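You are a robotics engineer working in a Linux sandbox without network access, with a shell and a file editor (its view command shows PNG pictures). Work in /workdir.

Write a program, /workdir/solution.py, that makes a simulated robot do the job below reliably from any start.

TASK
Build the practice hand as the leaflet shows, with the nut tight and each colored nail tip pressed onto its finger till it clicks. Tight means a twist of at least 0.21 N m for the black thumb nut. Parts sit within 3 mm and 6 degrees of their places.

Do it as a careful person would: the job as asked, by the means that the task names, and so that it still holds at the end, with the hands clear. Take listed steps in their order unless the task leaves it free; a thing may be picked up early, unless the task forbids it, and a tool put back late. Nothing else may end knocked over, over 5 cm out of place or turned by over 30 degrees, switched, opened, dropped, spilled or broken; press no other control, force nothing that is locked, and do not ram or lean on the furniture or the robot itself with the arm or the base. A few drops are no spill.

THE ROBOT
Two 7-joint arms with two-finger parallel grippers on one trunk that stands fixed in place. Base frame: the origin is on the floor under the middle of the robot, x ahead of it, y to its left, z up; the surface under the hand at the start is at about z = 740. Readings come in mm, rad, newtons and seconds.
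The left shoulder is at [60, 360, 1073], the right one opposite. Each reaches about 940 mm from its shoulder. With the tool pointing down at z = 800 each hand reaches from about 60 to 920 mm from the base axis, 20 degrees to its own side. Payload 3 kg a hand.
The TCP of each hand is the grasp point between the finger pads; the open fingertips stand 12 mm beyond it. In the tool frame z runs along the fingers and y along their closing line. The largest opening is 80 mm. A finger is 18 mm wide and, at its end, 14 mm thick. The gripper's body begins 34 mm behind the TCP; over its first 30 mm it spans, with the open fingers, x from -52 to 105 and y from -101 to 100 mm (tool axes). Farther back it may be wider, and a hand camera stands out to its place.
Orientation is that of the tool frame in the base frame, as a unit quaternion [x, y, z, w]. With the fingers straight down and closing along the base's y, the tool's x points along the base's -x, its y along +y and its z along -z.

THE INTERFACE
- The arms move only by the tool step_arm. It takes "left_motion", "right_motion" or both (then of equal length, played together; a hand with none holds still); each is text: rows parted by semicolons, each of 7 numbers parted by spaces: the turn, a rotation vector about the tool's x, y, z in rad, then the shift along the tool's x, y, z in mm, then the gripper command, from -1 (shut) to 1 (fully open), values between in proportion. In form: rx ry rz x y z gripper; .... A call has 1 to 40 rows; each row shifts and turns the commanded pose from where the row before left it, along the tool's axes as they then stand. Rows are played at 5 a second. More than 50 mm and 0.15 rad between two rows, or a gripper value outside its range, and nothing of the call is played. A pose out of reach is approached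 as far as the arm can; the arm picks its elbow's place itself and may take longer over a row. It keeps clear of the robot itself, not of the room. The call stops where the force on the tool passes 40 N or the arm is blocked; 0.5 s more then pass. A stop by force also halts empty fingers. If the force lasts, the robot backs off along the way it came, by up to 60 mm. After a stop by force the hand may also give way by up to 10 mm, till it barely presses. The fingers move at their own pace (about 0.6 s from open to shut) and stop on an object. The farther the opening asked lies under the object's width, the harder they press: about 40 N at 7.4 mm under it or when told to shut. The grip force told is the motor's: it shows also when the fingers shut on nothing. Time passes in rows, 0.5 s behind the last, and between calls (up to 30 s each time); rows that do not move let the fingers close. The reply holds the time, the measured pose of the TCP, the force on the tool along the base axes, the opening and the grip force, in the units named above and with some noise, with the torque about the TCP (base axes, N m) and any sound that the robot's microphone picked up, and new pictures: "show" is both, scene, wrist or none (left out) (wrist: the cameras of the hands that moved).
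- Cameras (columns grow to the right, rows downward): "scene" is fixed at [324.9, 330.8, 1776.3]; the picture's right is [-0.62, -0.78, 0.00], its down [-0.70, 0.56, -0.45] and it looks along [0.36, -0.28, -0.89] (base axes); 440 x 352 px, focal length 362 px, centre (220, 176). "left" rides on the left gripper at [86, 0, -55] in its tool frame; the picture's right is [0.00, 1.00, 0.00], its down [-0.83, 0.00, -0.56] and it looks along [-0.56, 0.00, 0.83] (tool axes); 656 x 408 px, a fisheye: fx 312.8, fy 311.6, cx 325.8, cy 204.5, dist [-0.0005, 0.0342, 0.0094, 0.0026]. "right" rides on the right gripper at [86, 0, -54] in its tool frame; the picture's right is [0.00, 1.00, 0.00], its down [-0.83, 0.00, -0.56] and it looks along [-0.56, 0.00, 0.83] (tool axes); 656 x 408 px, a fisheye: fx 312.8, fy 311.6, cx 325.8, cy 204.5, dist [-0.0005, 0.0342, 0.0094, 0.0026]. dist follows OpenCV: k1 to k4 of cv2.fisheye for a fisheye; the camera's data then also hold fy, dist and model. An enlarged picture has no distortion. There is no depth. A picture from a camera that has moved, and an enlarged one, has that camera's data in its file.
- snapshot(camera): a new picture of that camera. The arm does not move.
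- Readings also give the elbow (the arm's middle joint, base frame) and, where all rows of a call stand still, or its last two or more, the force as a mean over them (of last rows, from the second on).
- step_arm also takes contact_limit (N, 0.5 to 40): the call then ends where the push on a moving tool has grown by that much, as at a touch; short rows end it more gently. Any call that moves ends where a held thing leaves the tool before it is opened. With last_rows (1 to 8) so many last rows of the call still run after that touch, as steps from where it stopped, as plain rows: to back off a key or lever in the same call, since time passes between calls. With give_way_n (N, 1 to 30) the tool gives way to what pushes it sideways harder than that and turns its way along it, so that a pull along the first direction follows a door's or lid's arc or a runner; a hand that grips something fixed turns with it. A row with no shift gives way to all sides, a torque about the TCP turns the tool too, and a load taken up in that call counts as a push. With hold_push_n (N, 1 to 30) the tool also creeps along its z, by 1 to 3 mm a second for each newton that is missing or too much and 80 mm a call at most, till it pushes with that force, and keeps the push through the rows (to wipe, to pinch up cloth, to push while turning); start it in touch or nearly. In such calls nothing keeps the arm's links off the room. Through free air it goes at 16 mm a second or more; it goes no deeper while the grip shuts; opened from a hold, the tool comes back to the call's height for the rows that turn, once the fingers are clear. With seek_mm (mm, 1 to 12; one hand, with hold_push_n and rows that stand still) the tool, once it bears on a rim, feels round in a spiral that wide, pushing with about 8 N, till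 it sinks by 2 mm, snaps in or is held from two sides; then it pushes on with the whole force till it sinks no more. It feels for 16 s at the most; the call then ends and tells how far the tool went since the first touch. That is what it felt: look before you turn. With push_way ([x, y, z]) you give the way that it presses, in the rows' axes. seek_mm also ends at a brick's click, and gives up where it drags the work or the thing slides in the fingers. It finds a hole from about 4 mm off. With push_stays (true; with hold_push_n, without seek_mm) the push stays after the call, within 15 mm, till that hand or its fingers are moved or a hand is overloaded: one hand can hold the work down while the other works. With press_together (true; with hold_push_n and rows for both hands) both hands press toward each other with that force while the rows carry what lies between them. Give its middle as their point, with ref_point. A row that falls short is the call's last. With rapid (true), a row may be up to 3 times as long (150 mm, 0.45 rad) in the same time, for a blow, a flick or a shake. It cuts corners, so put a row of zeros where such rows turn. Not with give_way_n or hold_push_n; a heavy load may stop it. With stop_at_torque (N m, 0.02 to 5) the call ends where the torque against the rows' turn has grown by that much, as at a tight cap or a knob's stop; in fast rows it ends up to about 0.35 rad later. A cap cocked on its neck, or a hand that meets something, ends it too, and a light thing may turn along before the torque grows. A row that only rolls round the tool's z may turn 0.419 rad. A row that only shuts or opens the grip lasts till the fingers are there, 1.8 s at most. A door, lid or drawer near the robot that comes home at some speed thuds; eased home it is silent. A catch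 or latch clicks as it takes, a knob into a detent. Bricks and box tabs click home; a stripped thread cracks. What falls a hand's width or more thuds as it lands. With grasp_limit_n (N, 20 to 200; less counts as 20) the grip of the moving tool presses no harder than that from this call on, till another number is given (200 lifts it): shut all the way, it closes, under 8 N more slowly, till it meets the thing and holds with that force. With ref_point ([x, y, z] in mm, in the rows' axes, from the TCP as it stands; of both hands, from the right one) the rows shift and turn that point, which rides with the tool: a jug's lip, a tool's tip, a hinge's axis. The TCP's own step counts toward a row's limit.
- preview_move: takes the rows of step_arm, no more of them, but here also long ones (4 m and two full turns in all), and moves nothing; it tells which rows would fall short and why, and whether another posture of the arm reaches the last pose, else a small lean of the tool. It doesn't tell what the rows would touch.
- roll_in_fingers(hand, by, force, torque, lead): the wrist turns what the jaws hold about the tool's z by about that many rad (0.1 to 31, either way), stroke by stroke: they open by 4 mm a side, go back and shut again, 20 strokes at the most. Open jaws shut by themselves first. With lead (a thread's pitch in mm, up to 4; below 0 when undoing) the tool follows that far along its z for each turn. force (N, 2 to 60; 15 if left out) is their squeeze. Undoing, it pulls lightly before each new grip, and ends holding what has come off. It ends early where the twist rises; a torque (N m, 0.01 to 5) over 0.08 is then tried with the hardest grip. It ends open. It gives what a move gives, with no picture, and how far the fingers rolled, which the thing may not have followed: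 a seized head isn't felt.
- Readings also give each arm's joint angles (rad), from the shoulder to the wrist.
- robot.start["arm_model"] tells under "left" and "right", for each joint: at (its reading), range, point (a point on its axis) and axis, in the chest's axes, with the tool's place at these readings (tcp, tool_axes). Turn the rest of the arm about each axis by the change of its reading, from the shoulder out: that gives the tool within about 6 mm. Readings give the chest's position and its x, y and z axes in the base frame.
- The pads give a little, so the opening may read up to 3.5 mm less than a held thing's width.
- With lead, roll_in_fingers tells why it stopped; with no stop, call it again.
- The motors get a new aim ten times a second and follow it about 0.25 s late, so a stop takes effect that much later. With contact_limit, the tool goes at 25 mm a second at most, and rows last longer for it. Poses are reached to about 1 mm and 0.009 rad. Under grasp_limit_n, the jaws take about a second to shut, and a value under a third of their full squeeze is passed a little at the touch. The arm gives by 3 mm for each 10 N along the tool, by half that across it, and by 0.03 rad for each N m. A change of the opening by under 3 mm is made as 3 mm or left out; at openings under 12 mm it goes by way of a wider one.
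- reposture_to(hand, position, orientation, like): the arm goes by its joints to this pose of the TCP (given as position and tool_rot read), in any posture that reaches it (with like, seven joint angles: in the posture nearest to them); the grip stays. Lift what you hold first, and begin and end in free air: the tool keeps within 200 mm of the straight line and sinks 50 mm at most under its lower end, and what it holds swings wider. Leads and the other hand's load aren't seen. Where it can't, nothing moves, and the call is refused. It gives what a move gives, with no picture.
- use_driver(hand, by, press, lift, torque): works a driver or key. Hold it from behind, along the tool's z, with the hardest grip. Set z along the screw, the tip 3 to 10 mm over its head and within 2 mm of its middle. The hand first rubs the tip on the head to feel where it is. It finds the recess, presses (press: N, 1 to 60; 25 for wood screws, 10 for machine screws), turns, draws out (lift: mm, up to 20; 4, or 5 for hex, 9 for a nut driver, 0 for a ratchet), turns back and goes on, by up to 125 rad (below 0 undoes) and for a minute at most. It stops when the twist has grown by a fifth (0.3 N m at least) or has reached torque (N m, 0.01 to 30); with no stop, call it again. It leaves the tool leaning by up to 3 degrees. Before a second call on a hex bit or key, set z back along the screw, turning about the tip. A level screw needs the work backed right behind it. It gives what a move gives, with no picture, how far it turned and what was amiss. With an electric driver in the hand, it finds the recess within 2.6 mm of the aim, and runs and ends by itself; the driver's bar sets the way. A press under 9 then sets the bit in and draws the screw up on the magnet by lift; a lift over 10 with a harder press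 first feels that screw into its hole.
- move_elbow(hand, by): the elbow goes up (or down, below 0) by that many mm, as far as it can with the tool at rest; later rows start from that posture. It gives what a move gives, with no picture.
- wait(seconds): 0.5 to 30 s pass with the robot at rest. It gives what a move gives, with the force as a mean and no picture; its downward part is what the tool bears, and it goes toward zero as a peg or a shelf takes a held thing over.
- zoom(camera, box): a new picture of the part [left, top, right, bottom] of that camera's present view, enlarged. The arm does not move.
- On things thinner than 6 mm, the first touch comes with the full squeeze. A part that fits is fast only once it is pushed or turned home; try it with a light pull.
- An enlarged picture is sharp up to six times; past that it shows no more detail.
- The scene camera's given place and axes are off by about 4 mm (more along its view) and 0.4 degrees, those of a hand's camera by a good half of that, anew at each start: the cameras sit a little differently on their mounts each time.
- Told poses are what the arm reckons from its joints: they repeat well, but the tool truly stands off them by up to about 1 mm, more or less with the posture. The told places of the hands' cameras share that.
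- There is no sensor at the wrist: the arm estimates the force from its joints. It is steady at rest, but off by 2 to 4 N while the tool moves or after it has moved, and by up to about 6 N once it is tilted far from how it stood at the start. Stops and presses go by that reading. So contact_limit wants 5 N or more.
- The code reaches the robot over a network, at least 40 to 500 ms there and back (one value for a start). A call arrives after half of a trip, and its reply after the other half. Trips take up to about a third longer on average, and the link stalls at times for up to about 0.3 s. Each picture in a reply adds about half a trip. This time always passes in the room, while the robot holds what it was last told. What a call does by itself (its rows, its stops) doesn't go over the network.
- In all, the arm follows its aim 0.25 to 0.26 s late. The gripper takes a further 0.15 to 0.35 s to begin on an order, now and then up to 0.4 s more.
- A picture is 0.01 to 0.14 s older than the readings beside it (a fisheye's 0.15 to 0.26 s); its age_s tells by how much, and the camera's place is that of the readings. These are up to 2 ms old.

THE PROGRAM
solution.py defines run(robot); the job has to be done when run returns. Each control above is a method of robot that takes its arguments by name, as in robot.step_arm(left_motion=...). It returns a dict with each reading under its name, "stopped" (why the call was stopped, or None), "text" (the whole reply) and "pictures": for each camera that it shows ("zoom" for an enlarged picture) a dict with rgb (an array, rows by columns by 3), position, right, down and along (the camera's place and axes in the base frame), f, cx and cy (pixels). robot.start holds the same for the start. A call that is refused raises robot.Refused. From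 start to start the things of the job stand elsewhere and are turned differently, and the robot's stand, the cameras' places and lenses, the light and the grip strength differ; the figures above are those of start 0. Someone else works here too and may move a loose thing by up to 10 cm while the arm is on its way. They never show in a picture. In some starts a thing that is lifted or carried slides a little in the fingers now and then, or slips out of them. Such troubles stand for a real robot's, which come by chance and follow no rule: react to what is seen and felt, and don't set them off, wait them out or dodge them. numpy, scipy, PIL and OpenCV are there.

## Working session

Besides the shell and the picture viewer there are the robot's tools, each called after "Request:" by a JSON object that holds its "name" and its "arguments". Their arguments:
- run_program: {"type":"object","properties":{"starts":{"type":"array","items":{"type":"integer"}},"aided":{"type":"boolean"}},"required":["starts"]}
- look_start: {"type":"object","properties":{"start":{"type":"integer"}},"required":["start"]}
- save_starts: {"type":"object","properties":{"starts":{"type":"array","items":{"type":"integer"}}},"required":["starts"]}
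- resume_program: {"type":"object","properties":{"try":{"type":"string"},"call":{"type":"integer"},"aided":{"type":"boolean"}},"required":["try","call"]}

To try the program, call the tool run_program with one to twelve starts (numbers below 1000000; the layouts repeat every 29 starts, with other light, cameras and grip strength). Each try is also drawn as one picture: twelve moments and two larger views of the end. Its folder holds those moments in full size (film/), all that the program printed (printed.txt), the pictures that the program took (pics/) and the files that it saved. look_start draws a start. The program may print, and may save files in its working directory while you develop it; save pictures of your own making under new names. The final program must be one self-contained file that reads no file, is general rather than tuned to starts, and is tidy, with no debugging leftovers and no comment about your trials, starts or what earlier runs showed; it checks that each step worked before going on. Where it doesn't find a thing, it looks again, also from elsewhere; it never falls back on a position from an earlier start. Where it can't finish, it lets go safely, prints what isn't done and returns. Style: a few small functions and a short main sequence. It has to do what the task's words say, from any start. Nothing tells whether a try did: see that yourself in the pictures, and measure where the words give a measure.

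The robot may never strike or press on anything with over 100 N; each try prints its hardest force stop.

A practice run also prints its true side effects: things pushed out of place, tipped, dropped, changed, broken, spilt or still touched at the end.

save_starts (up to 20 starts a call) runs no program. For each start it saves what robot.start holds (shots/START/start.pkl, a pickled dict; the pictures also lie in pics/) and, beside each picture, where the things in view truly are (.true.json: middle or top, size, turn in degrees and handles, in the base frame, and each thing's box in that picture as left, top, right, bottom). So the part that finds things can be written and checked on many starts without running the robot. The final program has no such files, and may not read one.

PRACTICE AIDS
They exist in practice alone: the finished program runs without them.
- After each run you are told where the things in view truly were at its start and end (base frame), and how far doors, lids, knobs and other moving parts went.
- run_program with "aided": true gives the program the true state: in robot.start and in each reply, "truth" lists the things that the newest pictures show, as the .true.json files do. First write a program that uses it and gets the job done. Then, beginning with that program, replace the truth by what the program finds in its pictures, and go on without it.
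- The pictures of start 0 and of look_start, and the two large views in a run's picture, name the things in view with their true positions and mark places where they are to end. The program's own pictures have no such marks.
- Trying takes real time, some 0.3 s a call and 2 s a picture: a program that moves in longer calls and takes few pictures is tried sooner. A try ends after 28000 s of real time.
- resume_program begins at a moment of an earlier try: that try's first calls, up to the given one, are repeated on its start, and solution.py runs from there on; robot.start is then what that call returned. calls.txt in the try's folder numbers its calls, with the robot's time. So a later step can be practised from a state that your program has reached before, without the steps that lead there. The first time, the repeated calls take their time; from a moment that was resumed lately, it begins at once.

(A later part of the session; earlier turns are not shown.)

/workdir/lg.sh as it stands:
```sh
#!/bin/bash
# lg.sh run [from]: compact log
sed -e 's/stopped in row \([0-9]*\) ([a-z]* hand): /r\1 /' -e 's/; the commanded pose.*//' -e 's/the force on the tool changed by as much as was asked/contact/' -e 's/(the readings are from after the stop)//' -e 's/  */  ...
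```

```bash
cd /workdir; for r in 0 3 2 10; do echo "#### $r"; ./lg.sh 025_start$r 16 | grep -E "=====|>>|ROLL|EXAMINE|EXC|TRANSFER|ASIDE|down|ELBOW|now|correct|STOP [^N]" | cut -c1-220 | head -70; done
```

```text
#### 0
[13] ===== flip red
[33] ASIDE red [504.25 14.47 750.38 180. 0. 0. ] roll 180 drop 2.4
[34] ELBOW left [65.0, 150.9, 1324.0] [-1.274, -0.824, 0.937, 2.435, 0.656, 1.337, -0.703]
[35] now [-3.9, 366.1, 1393.2] [-0.042, -0.45, -0.099, 2.478, -0.044, 1.117, -0.106] [460.9, 420.3, 1089.6] None
[37] right cl6 t 84.5 [498.0, 15.3, 752.4] F [2.0, -0.4, -0.8] w 25.8 STOP r9 contact
[37] down -1.561898540423158 gap 0.9
[40] ELBOW right [-8.0, -489.1, 1365.1] [0.693, -0.623, -0.738, 2.457, -0.433, 1.208, 0.218]
[41] now [-2.0, -351.0, 1392.9] [-0.145, -0.45, -0.002, 2.478, -0.003, 1.114, -0.143] [461.6, -419.5, 1090.6] None
[41] >> flip True
[48] EXAMINE red [504.91 15.96 747. 178.22 2.37 1.88] gap -0.9 sup 0.85
[64] ASIDE red [446.48 -14.49 743.15 0. 0. 0. ] roll 0 drop 2.9
[65] ELBOW left [-7.9, 501.9, 1359.0] [-2.398, 0.656, 2.356, 2.461, -0.468, 1.213, 0.248]
[66] now [-4.9, 364.9, 1393.1] [-0.044, -0.454, -0.099, 2.484, -0.037, 1.11, -0.117] [460.4, 419.6, 1088.8] None
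[68] right cl6 t 149.2 [440.3, -15.2, 752.5] F [2.2, -0.6, 0.1] w 25.8 STOP r9 contact
[68] down -1.722424058285128 gap 1.1
[71] ELBOW right [-10.0, -499.9, 1359.1] [0.733, -0.656, -0.771, 2.463, -0.466, 1.222, 0.251]
[72] now [-4.9, -354.0, 1393.1] [-0.124, -0.457, -0.024, 2.487, -0.007, 1.112, -0.138] [459.1, -419.6, 1089.5] None
[79] EXAMINE red [448.08 -16.37 738.48 -0.27 -0.32 1.11] gap -1.9 sup 1.00
[89] ASIDE red [446.48 -14.49 740.3 0. 0. 0. ] roll 0 drop 0.0
[91] left cl6 t 187.8 [442.5, -14.6, 754.6] F [1.3, 1.3, -0.4] w 13.7 STOP r9 contact
[91] down -0.509615952149943 gap -0.6
[93] ===== roll little
[101] EXAMINE little [536.37 -73.34 740.4 0.7 0.23 -30. ] gap 0.1 sup 0.85
[101] >> roll 0 next 25
[101] TRANSFER little left roll 0 grip [-24. 1.07 13.89 -12. 0. 0. ] there [-0.03 -0.99 4.9 -0. -0. 0. ] open 31
[110] ROLLINJAWS [-1.07 -0.46 -0.14 -2.84 -0.42 0.13] sup 0.92
[110] ASIDE little [548.35 -75.54 746.46 33.37 -8.94 -29.1 ] roll 34 drop 4.2
[112] left cl6 t 226.4 [524.0, -71.6, 760.8] F [-0.5, 1.1, 0.0] w 15.1 STOP r9 contact
[112] down -2.812223714243146 gap 1.3
[122] EXAMINE little [548.83 -76.64 744.34 39.67 -12.23 -28.73] gap 0.5 sup 0.94
[122] >> roll 41.03243618419502 next 25
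[122] TRANSFER little left roll 41 grip [-24. 4.11 11.95 -53.03 0. 0. ] there [ 0.12 -1.04 4.89 -0. 0. -0. ] open 32
[131] ROLLINJAWS [-0.58 -0.15 0.3 -2.01 0.19 -0.26] sup 0.92
[131] ASIDE little [550.16 -72.41 752.61 74.15 -19.87 -25.43] roll 76 drop 0.1
[133] left cl6 t 265.7 [523.8, -71.8, 763.5] F [-0.3, 0.2, -1.2] w 17.9 STOP r9 contact
[133] down -0.5271682067972279 gap -0.4
[136] ELBOW left [4.9, 571.1, 1315.9] [1.002, -0.857, -0.955, 2.435, -0.682, 1.356, 0.431]
[137] now [-6.0, 366.0, 1393.1] [-0.04, -0.456, -0.101, 2.484, -0.051, 1.112, -0.105] [459.8, 420.6, 1089.6] None
[144] EXAMINE little [555.45 -65.84 740.49 0.27 0.16 -26.39] gap 0.2 sup 0.90
[144] >> roll 0 next 25
[144] TRANSFER little left roll 0 grip [-46.63 1.06 13.85 -11.99 -5.98 0.63] there [ 0.49 -1.02 4.87 -0. -0. -0. ] open 23
[150] correct [ 0.7 -0.26 -1.4 ]
[154] ROLLINJAWS [-0.65 0.77 0.32 -0.51 -0.6 1.77] sup 0.94
[154] ASIDE little [548.5 -75.27 747.5 35.76 -9.58 -28.96] roll 37 drop 4.6
[156] down -3.1893190424796103 gap 1.5
[158] >> back
[159] ELBOW left [-11.9, 485.0, 1365.8] [0.663, -0.623, -0.714, 2.47, -0.422, 1.204, 0.213]
[160] now [-9.2, 365.0, 1392.0] [-0.042, -0.466, -0.096, 2.489, -0.054, 1.119, -0.101] [457.2, 419.7, 1090.9] None
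[167] EXAMINE little [550.85 -74.77 740.46 -0.15 -0.34 -28.82] gap -0.2 sup 0.93
[177] ASIDE little [545.87 -79.84 740.3 0. 0. -30. ] roll 0 drop 0.0
[179] left cl6 t 355.7 [525.9, -68.2, 755.5] F [-0.9, -0.9, -1.4] w 15.1 STOP r8 contact
[179] down -0.06593703567853026 gap -0.2
#### 3
[13] ===== roll thumb
[21] EXAMINE thumb [ 555.06 -369.98 738.76 -1.38 0.91 99.46] gap -1.5 sup 0.90
[21] >> roll 0 next -25
[21] TRANSFER thumb right roll 0 grip [-30. -1.07 13.89 12. 0. 0. ] there [-0.13 1.02 4.89 -0. -0. -0. ] open 33
[29] ROLLINJAWS [-0.43 -0.03 0.26 -0.39 -1.89 -0.35] sup 0.94
[29] ASIDE thumb [ 557.89 -371.57 747.81 -29.3 -29.3 86.49] roll -37 drop 4.6
[31] right cl6 t 68.0 [547.6, -401.1, 761.4] F [-0.2, -0.2, 0.3] w 18.2 STOP r9 contact
[31] down -3.067884478759879 gap 1.6
[40] EXAMINE thumb [ 561.64 -371.55 739.4 -1.11 0.67 88.65] gap -0.9 sup 0.91
[40] >> roll 0 next -25
[40] TRANSFER thumb right roll 0 grip [-30. -1.07 13.89 12. 0. 0. ] there [-0.1 1.01 4.9 0. 0. -0. ] open 33
[48] ROLLINJAWS [-0.01 0.13 -0.21 0.62 -1.19 -0.15] sup 0.95
[48] ASIDE thumb [ 557.77 -371.57 747.65 -28.54 -28.54 86.68] roll -36 drop 4.6
[50] down -3.030876237072448 gap 1.6
[59] EXAMINE thumb [ 562.57 -371.73 740.62 -1.05 -0.02 86.77] gap 0.3 sup 0.89
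[59] >> roll 0 next -25
[59] TRANSFER thumb right roll 0 grip [-30. -1.07 13.89 12. 0. 0. ] there [-0.06 0.98 4.9 0. 0. 0. ] open 33
[67] ROLLINJAWS [-0.67 0.07 0.06 0.46 -0.82 -0.15] sup 0.92
[67] ASIDE thumb [ 557.79 -371.57 747.42 -28.65 -28.65 86.65] roll -37 drop 4.3
[69] down -2.99968567965891 gap 1.3
[78] EXAMINE thumb [ 563.2 -370.76 738.86 -1.37 0.83 86.92] gap -1.4 sup 0.89
[78] >> roll 0 next -25
[78] TRANSFER thumb right roll 0 grip [-30. -1.07 13.89 12. 0. 0. ] there [-0.12 1.01 4.9 -0. 0. 0. ] open 33
[86] ROLLINJAWS [-0.14 0.07 -0.15 0.09 -1.13 -0.18] sup 0.95
[86] ASIDE thumb [ 557.83 -371.57 747.73 -28.9 -28.9 86.59] roll -37 drop 4.6
[88] down -3.041127604262897 gap 1.6
[90] >> back
[97] EXAMINE thumb [ 562.77 -370.56 739.41 -1.03 0.5 88.51] gap -0.9 sup 0.92
[106] ASIDE thumb [ 552.51 -371.57 740.37 0. 0. 90. ] roll 0 drop 0.0
[108] right cl6 t 206.8 [552.9, -401.9, 753.8] F [0.0, -1.1, 0.5] w 17.9 STOP r9 contact
[108] down -0.11344373431825261 gap -0.1
[111] ELBOW right [-11.0, -474.0, 1371.0] [0.618, -0.595, -0.681, 2.468, -0.391, 1.183, 0.185]
[112] now [-11.1, -418.0, 1387.1] [0.311, -0.497, -0.415, 2.478, -0.215, 1.129, 0.037] [460.8, -419.8, 1090.5] None
#### 2
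[13] ===== roll index
[21] EXAMINE index [ 678.17 -413.75 740.25 -0.13 -0.4 14.31] gap -0.5 sup 0.90
[21] >> roll 0 next -25
[21] TRANSFER index right roll 0 grip [-28. -1.07 13.89 12. 0. 0. ] there [ 0.03 1.02 4.89 0. -0. 0. ] open 32
[29] ROLLINJAWS [-0.18 -0.25 0.15 0.06 0.06 -0.44] sup 0.90
[29] ASIDE index [ 690.03 -410.66 747.69 -36.02 9.65 -28.95] roll -37 drop 5.0
[31] right cl6 t 63.6 [670.7, -387.9, 760.6] F [4.2, -0.3, 0.7] w 16.7 STOP r9 contact
[31] down -3.254974305306405 gap 1.7
[40] EXAMINE index [ 688.5 -414.63 740.72 -0.07 -0.57 -31.81] gap -0.2 sup 0.94
[40] >> roll 0 next -25
[40] TRANSFER index right roll 0 grip [-28. -1.07 13.89 12. 0. 0. ] there [ 0.05 1.05 4.89 -0. -0. 0. ] open 32
[48] ROLLINJAWS [-1.19 0.38 -1.49 2.49 0.95 -0.32] sup 0.90
[48] ASIDE index [ 690.18 -410.39 746.67 -33.61 9.01 -29.08] roll -34 drop 4.2
[50] down -3.2691776989431673 gap 0.9
[59] EXAMINE index [ 690.9 -409.52 745.23 -48.78 11.58 -29.02] gap -0.2 sup 0.89
[59] >> roll -49.53605297909049 next -25
[59] TRANSFER index right roll -50 grip [-28. -4.53 11.3 61.54 0. 0. ] there [ 0.14 1.04 4.89 -0. -0. 0. ] open 33
[67] ROLLINJAWS [-0.41 0.42 0.05 2.71 0.3 0. ] sup 0.91
[67] ASIDE index [ 688.29 -413.68 753.74 -81.73 21.9 -24.41] roll -84 drop 1.2
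[69] right cl6 t 122.8 [672.1, -388.2, 762.2] F [0.2, -0.1, 0.5] w 18.4 STOP r9 contact
[69] down -1.7936048248209318 gap -0.6
[78] EXAMINE index [ 691.66 -411.87 751.53 -89.3 19.18 -26.53] gap -1.4 sup 0.83
[78] >> roll -90.25063780918019 next -25
[78] TRANSFER index right roll -90 grip [-28. -5.03 7.76 102.25 0. 0. ] there [ 0.42 1.04 4.87 -0. 0. -0. ] open 32
[86] ROLLINJAWS [ 0.02 2.79 0.08 12.39 0.47 0.93] sup 0.91
[86] ASIDE index [ 688.67 -413.01 757.96 -111.76 29.95 -19.15] roll -115 drop 0.0
[88] right cl6 t 151.9 [671.2, -387.5, 764.5] F [2.0, -1.7, 1.6] w 16.5 STOP r9 contact
[88] down -0.06250771091185925 gap -0.1
[90] >> back
[97] EXAMINE index [ 684.59 -419.46 752.69 -88.96 21.47 -28.66] gap -0.2 sup 0.87
[97] TRANSFER index right roll -90 grip [-28. -5.04 9.9 78.24 0. 0. ] there [ 0.42 -1.04 4.87 0. 0. -0. ] open 32
[102] correct [-0.08 0.53 -2.22]
[106] ROLLINJAWS [-0.54 -1.98 0.04 -9.78 0.6 -0.24] sup 0.96
[106] ASIDE index [ 688.58 -442.13 749.69 -66.34 17.78 -26.37] roll -68 drop 0.0
[108] right cl6 t 181.4 [668.2, -423.8, 762.2] F [1.6, -1.3, -0.1] w 16.7 STOP r9 contact
[108] down -0.05092072046022622 gap 0.2
[117] EXAMINE index [ 689.45 -443.36 745.32 -48.63 11.82 -29.82] gap -0.2 sup 0.87
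[117] TRANSFER index right roll -49 grip [-28. -3.13 12.94 37.42 0. 0. ] there [ 0.15 -1.04 4.89 0. -0. 0. ] open 33
[125] ROLLINJAWS [-0.6 -0.9 1.3 0.99 0.51 0.19] sup 0.91
[125] ASIDE index [ 691.43 -437.19 745.08 -16.05 4.3 -29.79] roll -16 drop 3.9
[127] down -2.5800979245359486 gap 1.2
[136] EXAMINE index [ 693.31 -437.25 739.12 0.13 -0.28 -30.04] gap -1.4 sup 0.89
[145] ASIDE index [ 692.68 -435.02 740.24 0. 0. -30. ] roll 0 drop 0.0
[147] right cl6 t 241.9 [669.9, -421.0, 755.3] F [0.0, -0.5, 0.4] w 16.5 STOP r9 contact
[147] down -0.16423981853256464 gap -0.4
#### 10
[13] ===== roll middle
[21] EXAMINE middle [ 597.27 -250.78 739.4 0.19 -0.37 69.69] gap -1.1 sup 0.82
[21] >> roll 0 next 25
[21] TRANSFER middle right roll 0 grip [-70. 1.07 13.89 -12. 0. 0. ] there [ 0.03 -1.04 4.89 -0. -0. 0. ] open 30
[29] ROLLINJAWS [ 0.69 0.84 -0.63 0.52 0.67 1.07] sup 0.95
[29] ASIDE middle [ 579.1 -302.47 746.41 29.29 29.29 86.5 ] roll 37 drop 3.9
[31] right cl6 t 68.2 [588.8, -374.3, 760.4] F [-2.9, 0.8, 0.6] w 13.7 STOP r9 contact
[31] down -2.65767312818798 gap 1.1
[40] EXAMINE middle [ 576.53 -303.23 739.12 -1.65 -0.12 88.8 ] gap -0.8 sup 0.86
[40] >> roll 0 next 25
[40] TRANSFER middle right roll 0 grip [-70. 1.07 13.89 -12. 0. 0. ] there [-0.08 -1.14 4.87 -0. 0. 0. ] open 30
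[48] ROLLINJAWS [ 0.58 0.3 -0.9 8.09 -1.07 0.57] sup 0.93
[48] ASIDE middle [ 578.21 -302.47 745.35 35.19 35.19 84.92] roll 45 drop 2.0
[50] right cl6 t 103.9 [588.7, -372.7, 761.6] F [-3.6, 1.0, 0.0] w 12.1 STOP r9 contact
[50] down -1.5928761277054946 gap 0.4
[59] EXAMINE middle [ 579.72 -301.5 744.62 46.33 44.27 79.94] gap -0.4 sup 0.87
[59] >> roll 58.37132158282886 next 25
[59] TRANSFER middle right roll 58 grip [-70. 4.85 10.58 -70.37 0. 0. ] there [ 0.04 -1.04 4.89 -0. -0. -0. ] open 33
[67] ROLLINJAWS [-0.45 -0.6 1.52 0.39 -0.42 -0.08] sup 0.94
[67] ASIDE middle [ 575.67 -302.47 753.39 73.41 73.41 66.52] roll 96 drop 3.8
[69] right cl6 t 139.7 [588.2, -372.0, 760.5] F [-2.6, 1.1, 0.7] w 16.0 STOP r9 contact
[69] down -2.8140856934098792 gap 0.9
[78] EXAMINE middle [ 575.02 -302.14 749.18 69.93 69.04 69.15] gap 0.1 sup 0.82
[78] >> roll 90.28165866958233 next 25
[78] TRANSFER middle right roll 90 grip [ -70. 5.03 7.75 -102.28 -0. -0. ] there [ 0.03 -1.04 4.89 -0. -0. 0. ] open 26
[83] correct [-0.61 -0.73 1.5 ]
[87] ROLLINJAWS [-0.19 -0.5 1.16 -1.26 -0.15 0.13] sup 0.96
[87] ASIDE middle [ 577.31 -302.47 759.25 94.85 94.85 48.3 ] roll 126 drop 4.6
[89] right cl6 t 175.8 [587.3, -372.8, 760.6] F [-2.0, 1.3, 1.1] w 15.7 STOP r9 contact
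[89] down -2.747110084269366 gap 1.7
[91] >> back
[98] EXAMINE middle [ 578.35 -302.41 754.52 99.16 91.97 49.97] gap -2.1 sup 0.83
[98] TRANSFER middle right roll 126 grip [ -15. 4.69 6.72 -114.47 -0. -0. ] there [ 0.23 0.83 3.91 0. -0. 0. ] open 33
[106] ROLLINJAWS [-0.11 -0.77 -0.09 -2.5 0.97 -0.44] sup 0.90
[106] ASIDE middle [ 575.63 -302.47 753.52 70.7 70.7 68.36] roll 92 drop 4.4
[108] right cl6 t 210.7 [581.2, -318.0, 759.7] F [-0.2, 1.2, -0.5] w 18.6 STOP r9 contact
[108] down -2.278884075723113 gap 2.2
[117] EXAMINE middle [ 575.33 -303.12 749.14 70.03 70.05 69.97] gap -0.2 sup 0.78
[117] TRANSFER middle right roll 91 grip [-70. 5.05 9.85 -78.77 0. 0. ] there [ 0.06 1.04 4.89 0. -0. 0. ] open 26
[122] correct [-0.2 1.61 -1.92]
[126] ROLLINJAWS [-0.35 -0.05 1.73 -0.17 -0.72 0.55] sup 0.92
[126] ASIDE middle [ 576.92 -302.47 747.56 45.62 45.62 81.36] roll 59 drop 2.7
[128] right cl6 t 248.1 [580.3, -370.9, 759.2] F [-1.7, -1.0, 1.4] w 16.0 STOP r9 contact
[128] down -2.526830689968847 gap 0.2
[137] EXAMINE middle [ 577.58 -301.68 743.33 44.25 46.44 79.29] gap -1.0 sup 0.87
[137] TRANSFER middle right roll 58 grip [-70. 3.74 12.4 -46.49 0. 0. ] there [-0.11 0.62 2.93 0. -0. 0. ] open 33
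[145] ROLLINJAWS [ 0.04 -2.75 2.92 -10.32 -0.52 -1.03] sup 0.89
[145] ASIDE middle [ 582.03 -302.47 746.61 12.59 12.59 89.36] roll 16 drop 5.7
[147] down -2.6658290675497938 gap 3.0
[156] EXAMINE middle [ 581.99 -301.56 739.17 -1.13 0.13 90.79] gap -0.8 sup 0.82
[165] ASIDE middle [ 584.47 -302.47 740.01 0. 0. 90. ] roll 0 drop 0.0
[167] right cl6 t 319.4 [585.0, -371.7, 754.7] F [-0.8, 2.0, -0.6] w 14.3 STOP r9 contact
[167] down 0.10465309743369744 gap 0.1
```

```bash
cd /workdir; cat src/a_base.py src/b_shapes.py src/c_fit.py
```

```text
"""Builds the practice hand: palm, five fingers, cover, nut and five nail tips.

Lengths are in mm and angles in degrees.  A pose is a 4x4 matrix.  The pose of a gripper is kept with z up
and x pointing from its camera to its jaws, so that the identity means "straight down, camera on the near side".
"""
from contextlib import suppress
from copy import copy
from dataclasses import dataclass, field
from functools import cached_property
from itertools import islice, product

import cv2
import numpy as np
from numpy.linalg import inv, norm
from scipy.sparse.csgraph import dijkstra
from scipy.spatial import ConvexHull, KDTree, distance_matrix
from scipy.spatial.transform import Rotation


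class Failed(Exception):
    """A step that cannot be finished."""


class Lost(Exception):
    """A part is not, or no longer, where it was taken to be; a pose after the reason tells where to look for it."""


# ---------------------------------------------------------------- poses

def frame(x=0, y=0, z=0, rx=0, ry=0, rz=0):
    """The pose made of a shift and a rotation vector."""
    pose = np.eye(4)
    pose[:3, :3] = Rotation.from_rotvec([rx, ry, rz], degrees=True).as_matrix()
    pose[:3, 3] = x, y, z
    return pose


def vector(pose):
    """The six numbers that frame() makes this pose from."""
    return np.r_[pose[:3, 3], Rotation.from_matrix(pose[:3, :3]).as_rotvec(degrees=True)]


def apply(pose, points):
    return np.asarray(points, float) @ pose[:3, :3].T + pose[:3, 3]


def heading(pose):
    return np.degrees(np.arctan2(pose[1, 0] - pose[0, 1], pose[0, 0] + pose[1, 1]))


def wrap(angle):
    return (angle + 180) % 360 - 180


def raised(pose, by):
    return frame(z=by) @ pose


TOOL = frame(ry=180)
CAMERA = np.array([[0, .8269, .5623, -85.6], [1, 0, 0, 0], [0, .5623, -.8269, 54.5], [0, 0, 0, 1]])


# ---------------------------------------------------------------- shapes (z = 0 is a part's underside)

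@dataclass
class Finger:
    colour: str     # of its T and of its slot's floor
    nail: str       # colour of the nail tip that it gets
    slot: tuple     # x, y and direction of its slot's mouth in the palm
    splay: float    # angle between its T and its body
    length: float
    radius: float

    @property
    def peg(self):
        return 3.3 - self.length


FINGERS = {
    'index': Finger('blue', 'red', (-46, 31.5, 0), -22, 65.7, 8.7),
    'thumb': Finger('white', 'teal', (-6, 43, -90), 32, 51.9, 9.3),
    'little': Finger('black', 'orange', (-46, -31.5, 0), 27, 53.9, 8.0),
    'ring': Finger('yellow', 'purple', (-46, -10.5, 0), 10, 67.7, 8.7),
    'middle': Finger('green', 'pink', (-46, 10.5, 0), -6, 73.9, 8.7),
}
NAILS = {finger.nail: name for name, finger in FINGERS.items()}
PALM_TOP, COVER_TOP, NUT_HEIGHT, STUD_TOP, PAD_TOP, NAIL_BED = 18, 31, 16, 43.5, 4.5, 12.5
STAND_HEIGHT, POST_HEIGHT = 22, 18.2


@dataclass
class Shape:
    lines: list = field(default_factory=list)    # polylines along sharp edges
    solids: list = field(default_factory=list)   # convex pieces whose outlines show
    blocks: list = field(default_factory=list)   # convex pieces that only hide things
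    marks: list = field(default_factory=list)    # (colour, points): how it looks from above

    def __post_init__(self):
        self.hulls = [ConvexHull(piece) for piece in self.solids + self.blocks]

    @cached_property
    def cloud(self):
        """Points all over the surface, to keep the gripper away from."""
        points = []
        for hull in self.hulls:
            step = max(3, np.ptp(hull.points, axis=0).max() / 30)
            for triangle in hull.points[hull.simplices]:
                n = int(np.ptp(triangle, axis=0).max() / step) + 1
                points.append(np.array([(a, b, n - a - b) for a in range(n + 1) for b in range(n + 1 - a)]) @ triangle / n)
        points = np.vstack(points)
        return points[np.unique(np.round(points / 2), axis=0, return_index=True)[1]]

    @cached_property
    def middle(self):
        return (self.cloud.min(0) + self.cloud.max(0)) / 2

    def rolled(self, angle):
        """The turn about its long axis."""
        return frame(z=self.middle[2], rx=angle) @ frame(z=-self.middle[2])


def level(xy, z):
    return np.c_[np.array(xy, float), np.full(len(xy), z)]


def circle(x, radius, z, n=32):
    turn = np.linspace(0, 2 * np.pi, n + 1)
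    return level(np.c_[x + radius * np.cos(turn), radius * np.sin(turn)], z)


def lathe(x, *profile):
    return np.vstack([circle(x, radius, z) for radius, z in profile])


def box(xs, ys, zs, radius=0):
    """Corners of a box, rounded off if a radius is given."""
    arc = np.radians([0, 30, 60, 90])
    ball = np.array([[np.cos(a) * np.cos(b), np.cos(a) * np.sin(b), np.sin(a)] for a in arc for b in arc])
    corners = zip(product(xs, ys, zs), product((-1, 1), repeat=3))
    return np.unique(np.vstack([corner + radius * (ball - 1) * side for corner, side in corners]), axis=0)


def grid(xs, ys, z, step):
    return level(list(product(*(np.linspace(a, b, int(abs(b - a) / step) + 2) for a, b in (xs, ys)))), z)


def section(x, half_width, middle, half_height, squareness, arc):
    turn = np.radians(np.arange(0, arc + 1, 15))
    y, z = (np.sign(v) * abs(v) ** squareness for v in (np.cos(turn), np.sin(turn)))
    return np.c_[np.full(len(turn), x), half_width * y, middle + half_height * z]


def tee(start, play):
    """Outline of a finger's T, or with some play of its slot."""
    side = [(start, 4 + play), (9 - play, 4 + play), (9 - play, 7 + play), (18 + play, 7 + play)]
    return side + [(x, -y) for x, y in side[::-1]]


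def slot_pose(name):
    x, y, turn = FINGERS[name].slot
    return frame(x, y, rz=turn)


PALM_BODY = np.array([(22, 25.5), (12.5, 41), (9, 43), (-42, 43), (-45, 42.3), (-46, 40), (-46, -40), (-45, -42.3),
                      (-42, -43), (-20, -43), (1, -39.6), (4.5, -38.4), (21.5, -25.5)])
PALM_WRIST = np.array([(22, -25), (50.5, -25), (53.3, -23.7), (54, -21), (54, 21), (53.3, 23.7), (50.5, 25), (22, 25)])


def slab(*profile):
    """The two convex halves of the palm's outline, drawn in by (inset, z)."""
    halves = [PALM_BODY, np.vstack([PALM_WRIST, [(5, 25), (5, -25)]])]
    return [np.vstack([level(xy - inset * (2 * xy - xy.min(0) - xy.max(0)) / np.ptp(xy, axis=0), z)
                       for inset, z in profile]) for xy in halves]


def slab_marks(z):
    inner = np.vstack([grid((-20, 6), (-30, 16), z, 14), grid((20, 47), (-18, 18), z, 20), [(-22, 36, z), (7, 36, z)]])
    outer = [(30, 37), (45, 37), (30, -37), (45, -37), (66, 12), (66, -12), (-58, 30), (-58, 0), (-58, -30),
             (-30, 55), (0, 55), (-30, -55), (0, -52)]
    return [('skin', inner), ('table', level(outer, z))]


def palm_shape():
    slots = {name: apply(slot_pose(name), level(tee(0, .45), PALM_TOP)) for name in FINGERS}
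    order = [slots[name] for name in ('index', 'middle', 'ring', 'little')]
    body, wrist = level(PALM_BODY, PALM_TOP), level(PALM_WRIST, PALM_TOP)
    outline = np.vstack([body[:3], slots['thumb'], body[3:6], *order, body[6:], wrist])
    floors = np.array([apply(slot_pose(name), (13, 0, 13)) for name in FINGERS])
    return Shape(lines=[outline, circle(0, 4.4, PALM_TOP), circle(34, 4, PALM_TOP)],
                 blocks=slab((3, 0), (1, 8), (1, PALM_TOP - 1)), marks=slab_marks(13) + [('not skin', floors)])


def cover_shape():
    top = COVER_TOP - PALM_TOP
    floors = np.array([apply(slot_pose(name), (13, 0, 8)) for name in FINGERS])
    return Shape(lines=[circle(0, 4.4, top), circle(34, 4, top)], marks=slab_marks(8) + [('skin', floors)],
                 solids=slab((0, 0), (0, 4.5), (1.1, 8), (3.6, 11), (7, top)))


def finger_shape(finger):
    turn, n = frame(rz=-finger.splay), finger.length
    stations = [0, 1.5, 6, .25 * n, .385 * n, .53 * n, n - 22, n - 17.5, n - 5.7, n - 1.5, n]
    widths = [.71, .91, 1, .96, 1.01, .91, .93, .86, .83, .65, .41]
    tops = [12.5, 15.5, 17.7, 16.6, 17.6, 15.8, 15.5, NAIL_BED, NAIL_BED, 11, 9]
    bottoms = [0] * 9 + [.8, 3.7]
    rings = [section(-5 - x, w * finger.radius, (top + low) / 2, (top - low) / 2, .75, 345)
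             for x, w, top, low in zip(stations, widths, tops, bottoms)]
    body = [np.vstack(rings[a:b + 1]) for a, b in ((0, 3), (3, 5), (5, 7), (7, 10))]
    peg, foot = lathe(finger.peg, (2.2, NAIL_BED), (2.2, 15.4), (1.5, 16.4)), lathe(-2 - n, (3.5, 0), (4, 6))
    beside = np.vstack([grid((-n, -10), (-20, 20), 9, 41), [(-n - 16, 0, 9)]])
    return Shape(lines=[apply(turn, level(tee(1, 0), 13.6))],
                 solids=body + [peg, foot, apply(turn, box((9, 18), (-7, 7), (7.5, 13.6)))],
                 blocks=[apply(turn, box((0, 17), (-4, 4), (7.5, 13.6)))],
                 marks=[('skin', grid((-n + 2, -10), (-3, 3), 9, 10)), ('table', beside),
                        (finger.colour, apply(turn, grid((8, 15), (-2.5, 2.5), 9, 4)))])


def nail_shape(colour):
    """The origin is the socket's mouth; the pointed end lies toward -x."""
    stations = [(7.4, 5.45, 5.15), (5.9, 7.5, 7.1), (0, 7.85, 7.65), (-8.9, 7.75, 7.4), (-15.3, 6.1, 5.7), (-19.1, 3.15, 3.6),
                (-20.35, .7, 2.1)]
    rim = [(x, w) for x, w, _ in stations]
    return Shape(lines=[circle(0, 2.45, 0), level(rim + [(x, -w) for x, w in rim[::-1]] + rim[:1], 0)],
                 solids=[np.vstack([section(x, w, 0, top, .6, 180) for x, w, top in stations])],
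                 marks=[(colour, grid((-14, 4), (-4, 4), 4, 5)),
                        ('not ' + colour, np.vstack([grid((-15, 3), (-14, 14), 4, 29), [(-28, 0, 4), (15, 0, 4)]]))])


def nut_shape():
    return Shape(lines=[circle(0, 4.35, NUT_HEIGHT), circle(0, 15, NUT_HEIGHT)],
                 solids=[lathe(0, (15, 0), (15.8, 1), (15.8, NUT_HEIGHT - 1), (15, NUT_HEIGHT))],
                 marks=[('black', circle(0, 10, 8, 12)), ('table', circle(0, 28, 8, 12))])


def stand_shape():
    """The origin is the stud's foot on the block; x points to the wrist and y to the thumb."""
    rests = [((-128, -72), (-72, 72)), ((-54.1, -14), (65.9, 104.1))]
    plate = np.vstack([grid((-60, 50), (-70, -40), 0, 35), grid((5, 50), (45, 98), 0, 35), [(-105, 95, 0)]])
    return Shape(solids=[lathe(0, (3.8, 0), (3.97, STUD_TOP - 1.4), (2.95, STUD_TOP)),
                         lathe(34, (3.5, 0), (3.5, 26), (2.3, 27.5)), box((-134, 62), (-84, 112), (-30, -11.8), 3.4),
                         *(box(xs, ys, (-20, PAD_TOP), 3.6) for xs, ys in rests)],
                 blocks=[box((-26, 46), (-20, 20), (-12, 0)), box((-136, 64), (-86, 114), (-32, -21))],
                 marks=[('black', grid((-121, -79), (-64, 64), 0, 30)), ('black', grid((-46, -22), (74, 96), 0, 15)),
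                        ('white', plate)])


def leaflet_shape():
    """The origin is the middle of the foot of the sheet, which leans back toward +x."""
    rim = np.array([(145, 210, 260), (0, 210, 0), (0, -210, 0), (145, -210, 260)])
    ahead = np.vstack([grid((-16, -12), (-200, 200), 0, 50), grid((-8, 4), (-228, 228), 0, 500)])
    return Shape(lines=[rim], blocks=[np.vstack([rim + (2, 0, 0), [(193, 210, 0), (193, -210, 0)]])],
                 marks=[('white', grid((8, 20), (-190, 190), 0, 40)), ('table', ahead)])


def jaws_shape(opening):
    """The black pads' edges and the white fingers behind them, in the gripper's frame."""
    lines, blocks = [], []
    for side in (1, -1):
        place = frame(y=side * opening / 2) @ np.diag([1, side, 1, 1])
        lines += [apply(place, line) for line in JAW_LINES]
        blocks += [apply(place, box((-8.4, 8.4), (0, 14), (-9.5, 5.3))),
                   apply(place, np.vstack([box((-9, 9), (10.5, 15), (3, 5)), box((-10, 10), (24, 38), (27, 40))]))]
    return Shape(lines=lines, blocks=blocks)


JAW_LINES = [[(-8.85, 9.6, 5.6), (-8.4, 9, -9.9), (-8.4, 1.5, -9.9)], [(8.85, 1, 5.6), (8.85, 8, 5.6), (-8.85, 8.45, 5.6)]]
SHAPES = {'leaflet': leaflet_shape(), 'stand': stand_shape(), 'palm': palm_shape(), 'cover': cover_shape(), 'nut': nut_shape(),
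          **{name: finger_shape(finger) for name, finger in FINGERS.items()},
          **{colour: nail_shape(colour) for colour in NAILS}}


# ---------------------------------------------------------------- fitting shapes to pictures

@dataclass(eq=False)
class Body:
    shape: Shape
    pose: np.ndarray
    doubt: tuple = (0,) * 6   # how far the pose may be off, along and about its own axes
    support: float = 0        # share of its edges that the last fit found in the pictures


class View:
    """A picture from a hand's camera, which sits on the gripper as the body `mount` says."""

    def __init__(self, picture, tcp, mount):
        self.picture, self.mount = picture, mount
        axes = np.column_stack([picture[axis] for axis in ('right', 'down', 'along')])
        self.gripper = frame(*tcp)
        self.gripper[:3, :3] = Rotation.from_matrix(axes @ CAMERA[:3, :3].T).as_matrix()
        self.rgb = cv2.GaussianBlur(np.asarray(picture['rgb'], np.float32), (0, 0), 1)
        self.image = 1.6 * self.rgb - self.rgb.mean(2, keepdims=True)   # makes more of hue than of shadows
        self.colours = {}

    @property
    def camera(self):
        return self.gripper @ self.mount.pose

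    def pixels(self, points):
        return project(self.picture, apply(inv(self.camera), points))

    def inside(self, pixels):
        return np.all((pixels > 6) & (pixels < np.array(self.image.shape[1::-1]) - 7), axis=-1)


def project(lens, points):
    """Pixels of points given in the camera's frame."""
    flat = points[..., :2] / np.maximum(points[..., 2:], 1)
    if lens.get('model') == 'fisheye':
        radius = norm(flat, axis=-1, keepdims=True) + 1e-9
        angle = np.arctan(radius)
        flat = flat / radius * angle * np.polyval([*lens['dist'][::-1], 1], angle ** 2)
    return flat * (lens['f'], lens.get('fy', lens['f'])) + (lens['cx'] - .5, lens['cy'] - .5)


def hidden(points, eye, hull, margin):
    """Which points the convex hull, grown by the margin, hides from the eye."""
    height = points @ hull.equations[:, :3].T + hull.equations[:, 3] - margin
    slope = (eye - points) @ hull.equations[:, :3].T
    crossing = -height / np.where(abs(slope) < 1e-9, 1e-9, slope)
    return np.where(slope < 0, crossing, 0).max(1).clip(0) < np.where(slope >= 0, crossing, 1).min(1).clip(None, 1)


def edges(view, body, bodies):
    """Points along the body's visible edges and the edges' directions, in the body's frame."""
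    eye = (inv(body.pose) @ view.camera)[:3, 3]
    pieces = [np.stack([line[:-1], line[1:]], 1) for line in body.shape.lines]
    for hull in body.shape.hulls[:len(body.shape.solids)]:
        lit = hull.equations @ [*eye, 1] > 0
        face, k = np.nonzero(lit[:, None] & ~lit[hull.neighbors])
        pieces.append(hull.points[np.c_[hull.simplices[face, k - 1], hull.simplices[face, k - 2]]])
    ends = np.vstack(pieces)
    owner = np.repeat(np.arange(len(pieces)) - len(body.shape.lines), [len(piece) for piece in pieces])
    along = ends[:, 1] - ends[:, 0]
    span = norm(along, axis=1) / norm(ends.mean(1) - eye, axis=1) * view.picture['f'] + 1e-9
    marks = np.arange(3, span.sum(), 6)
    k = np.searchsorted(span.cumsum(), marks)
    points = ends[k, 1] - along[k] * ((span.cumsum()[k] - marks) / span[k])[:, None]
    seen = view.inside(view.pixels(apply(body.pose, points)))
    for other in bodies:
        across = inv(other.pose) @ body.pose
        for index, hull in enumerate(other.shape.hulls):
            own = (owner[k][seen, None] < 0) | (owner[k][seen, None] == index)
            margin = np.where(own, -.3, .1) if other is body else .7
            seen[seen] = ~hidden(apply(across, points[seen]), apply(across, eye), hull, margin)
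    return points[seen], along[k][seen] / norm(along[k][seen], axis=1, keepdims=True)


def normals(view, body, points, along):
    pixels = view.pixels(apply(body.pose, points))
    way = view.pixels(apply(body.pose, points + .01 * along)) - pixels
    return pixels, way[:, ::-1] * (-1, 1) / (norm(way, axis=1, keepdims=True) + 1e-12)


def sensitivity(view, pose, points):
    """How the pixels of points given in this pose's frame move with each of the pose's six numbers."""
    still = view.pixels(apply(pose, points))
    return np.stack([view.pixels(apply(pose @ frame(*step), points)) - still for step in np.eye(6) * .01], 2) / .01


def nearest_edges(view, pixels, normal, reach):
    """How far along each normal the picture has an edge; nan where it has none."""
    steps = np.arange(-reach - 2, reach + 3)
    strip = pixels[:, None] + normal[:, None] * steps[:, None]
    sideways = 2 * (normal[:, ::-1] * (-1, 1))[:, None]
    colour = sum(cv2.remap(view.image, (strip + k * sideways).astype(np.float32), None, cv2.INTER_LINEAR,
                           borderMode=cv2.BORDER_REPLICATE) for k in (-1, 0, 1)) / 3
    slope = norm(colour[:, 2:] - colour[:, :-2], axis=2) / 2
    peak = (slope[:, 1:-1] >= slope[:, 2:]) & (slope[:, 1:-1] >= slope[:, :-2])
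    merit = np.sqrt(slope[:, 1:-1]) * peak * np.exp(-.5 * (steps[2:-2] / reach) ** 2)
    best = merit.argmax(1)
    a, b, c = (slope[np.arange(len(best)), best + k] for k in range(3))
    offset = best - reach + np.clip(.5 * (a - c) / (a - 2 * b + c - 1e-9), -.5, .5)
    return np.where((merit.max(1) > 0) & (b > 1), offset, np.nan)


def search(view, body, bodies):
    """Moves the body, within its doubt, to where its edges lie best along the picture's."""
    slope = cv2.Sobel(view.image, -1, 1, 0) / 8 + 1j * cv2.Sobel(view.image, -1, 0, 1) / 8
    grain = (slope ** 2).sum(2)
    grain = np.dstack([grain.real, grain.imag]) / (abs(grain)[..., None] + 9)
    dice = np.random.default_rng(0)
    for share in (1, .4, .15):
        points, along = edges(view, body, bodies)
        if len(points) < 10:
            return
        keep = slice(None, None, len(points) // 250 + 1)
        pixels, normal = normals(view, body, points[keep], along[keep])
        tries = dice.normal(size=(4000, 6)) * body.doubt * share
        tries[0] = 0
        moves = np.einsum('pik,tk->tpi', sensitivity(view, body.pose, points[keep]), tries)
        blurred = cv2.GaussianBlur(grain, (0, 0), np.clip(moves.std() / 5, 1.5, 8))
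        found = cv2.remap(blurred, (pixels + moves).astype(np.float32), None, cv2.INTER_LINEAR)
        wanted = (normal @ (1, 1j)) ** 2
        merit = found[..., 0] @ wanted.real + found[..., 1] @ wanted.imag
        body.pose = body.pose @ frame(*tries[merit.argmax()])


def match(view, body, bodies, reach):
    """Linear equations for the body's pose and the camera's mount, in mm, with weights and the share that agrees."""
    points, along = edges(view, body, bodies)
    if len(points) < 10:
        return np.zeros((0, 12)), np.zeros(0), 1
    pixels, normal = normals(view, body, points, along)
    offset = nearest_edges(view, pixels, normal, reach)
    seen = apply(inv(view.camera) @ body.pose, points)
    moves = np.dstack([sensitivity(view, body.pose, points), -sensitivity(view, view.camera, seen)])
    mm = norm(seen, axis=1) / view.picture['f']
    return np.einsum('pi,pik->pk', normal, moves) * mm[:, None], offset * mm, mm.mean()


def fit(scenes, expected):
    """Refines all doubtful bodies in scenes of (view, bodies); expected holds their likely poses."""
    column = {body: slice(6 * k, 6 * k + 6) for k, body in enumerate(expected)}
    doubt = np.concatenate([body.doubt for body in expected]) + 1e-4
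    for reach in (8, 5, 3, 3):
        rows, offsets, scales, weights, agree = [], [], [], [], {body: [] for body in expected}
        for view, bodies in scenes:
            for body in bodies:
                if body in expected or view.mount in expected:
                    moves, offset, mm = match(view, body, bodies, reach)
                    found = np.isfinite(offset)
                    rows.append(np.zeros((found.sum(), len(doubt))))
                    for owner, part in ((body, moves[found, :6]), (view.mount, moves[found, 6:])):
                        if owner in expected:
                            rows[-1][:, column[owner]] = part
                    offsets.append(offset[found])
                    scales.append(np.full(found.sum(), max(reach / 4 * mm, .15)))
                    weights.append(np.full(found.sum(), 1500 / max(len(offset), 60)))
                    agree.get(body, []).extend(abs(offset) < max(1.2 * mm, .3))
        rows, offsets, scales, weights = map(np.concatenate, (rows, offsets, scales, weights))
        pull = np.concatenate([vector(inv(body.pose) @ pose) for body, pose in expected.items()])
        step = np.zeros(len(doubt))
        for _ in range(5):
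            trusted = rows.T * (weights / (1 + ((offsets - rows @ step) / scales) ** 2))
            step = np.linalg.solve(trusted @ rows + np.diag(doubt ** -2), trusted @ offsets + pull / doubt ** 2)
        for body in expected:
            body.pose = body.pose @ frame(*step[column[body]])
            body.support = np.mean(agree[body]) if len(agree[body]) >= 20 else 0


def locate(view, bodies):
    """Finds the doubtful ones among the bodies in one picture; the others only hide things."""
    expected = {body: body.pose for body in bodies if any(body.doubt)}
    for body in expected:
        search(view, body, bodies)
    fit([(view, bodies)], expected)
```

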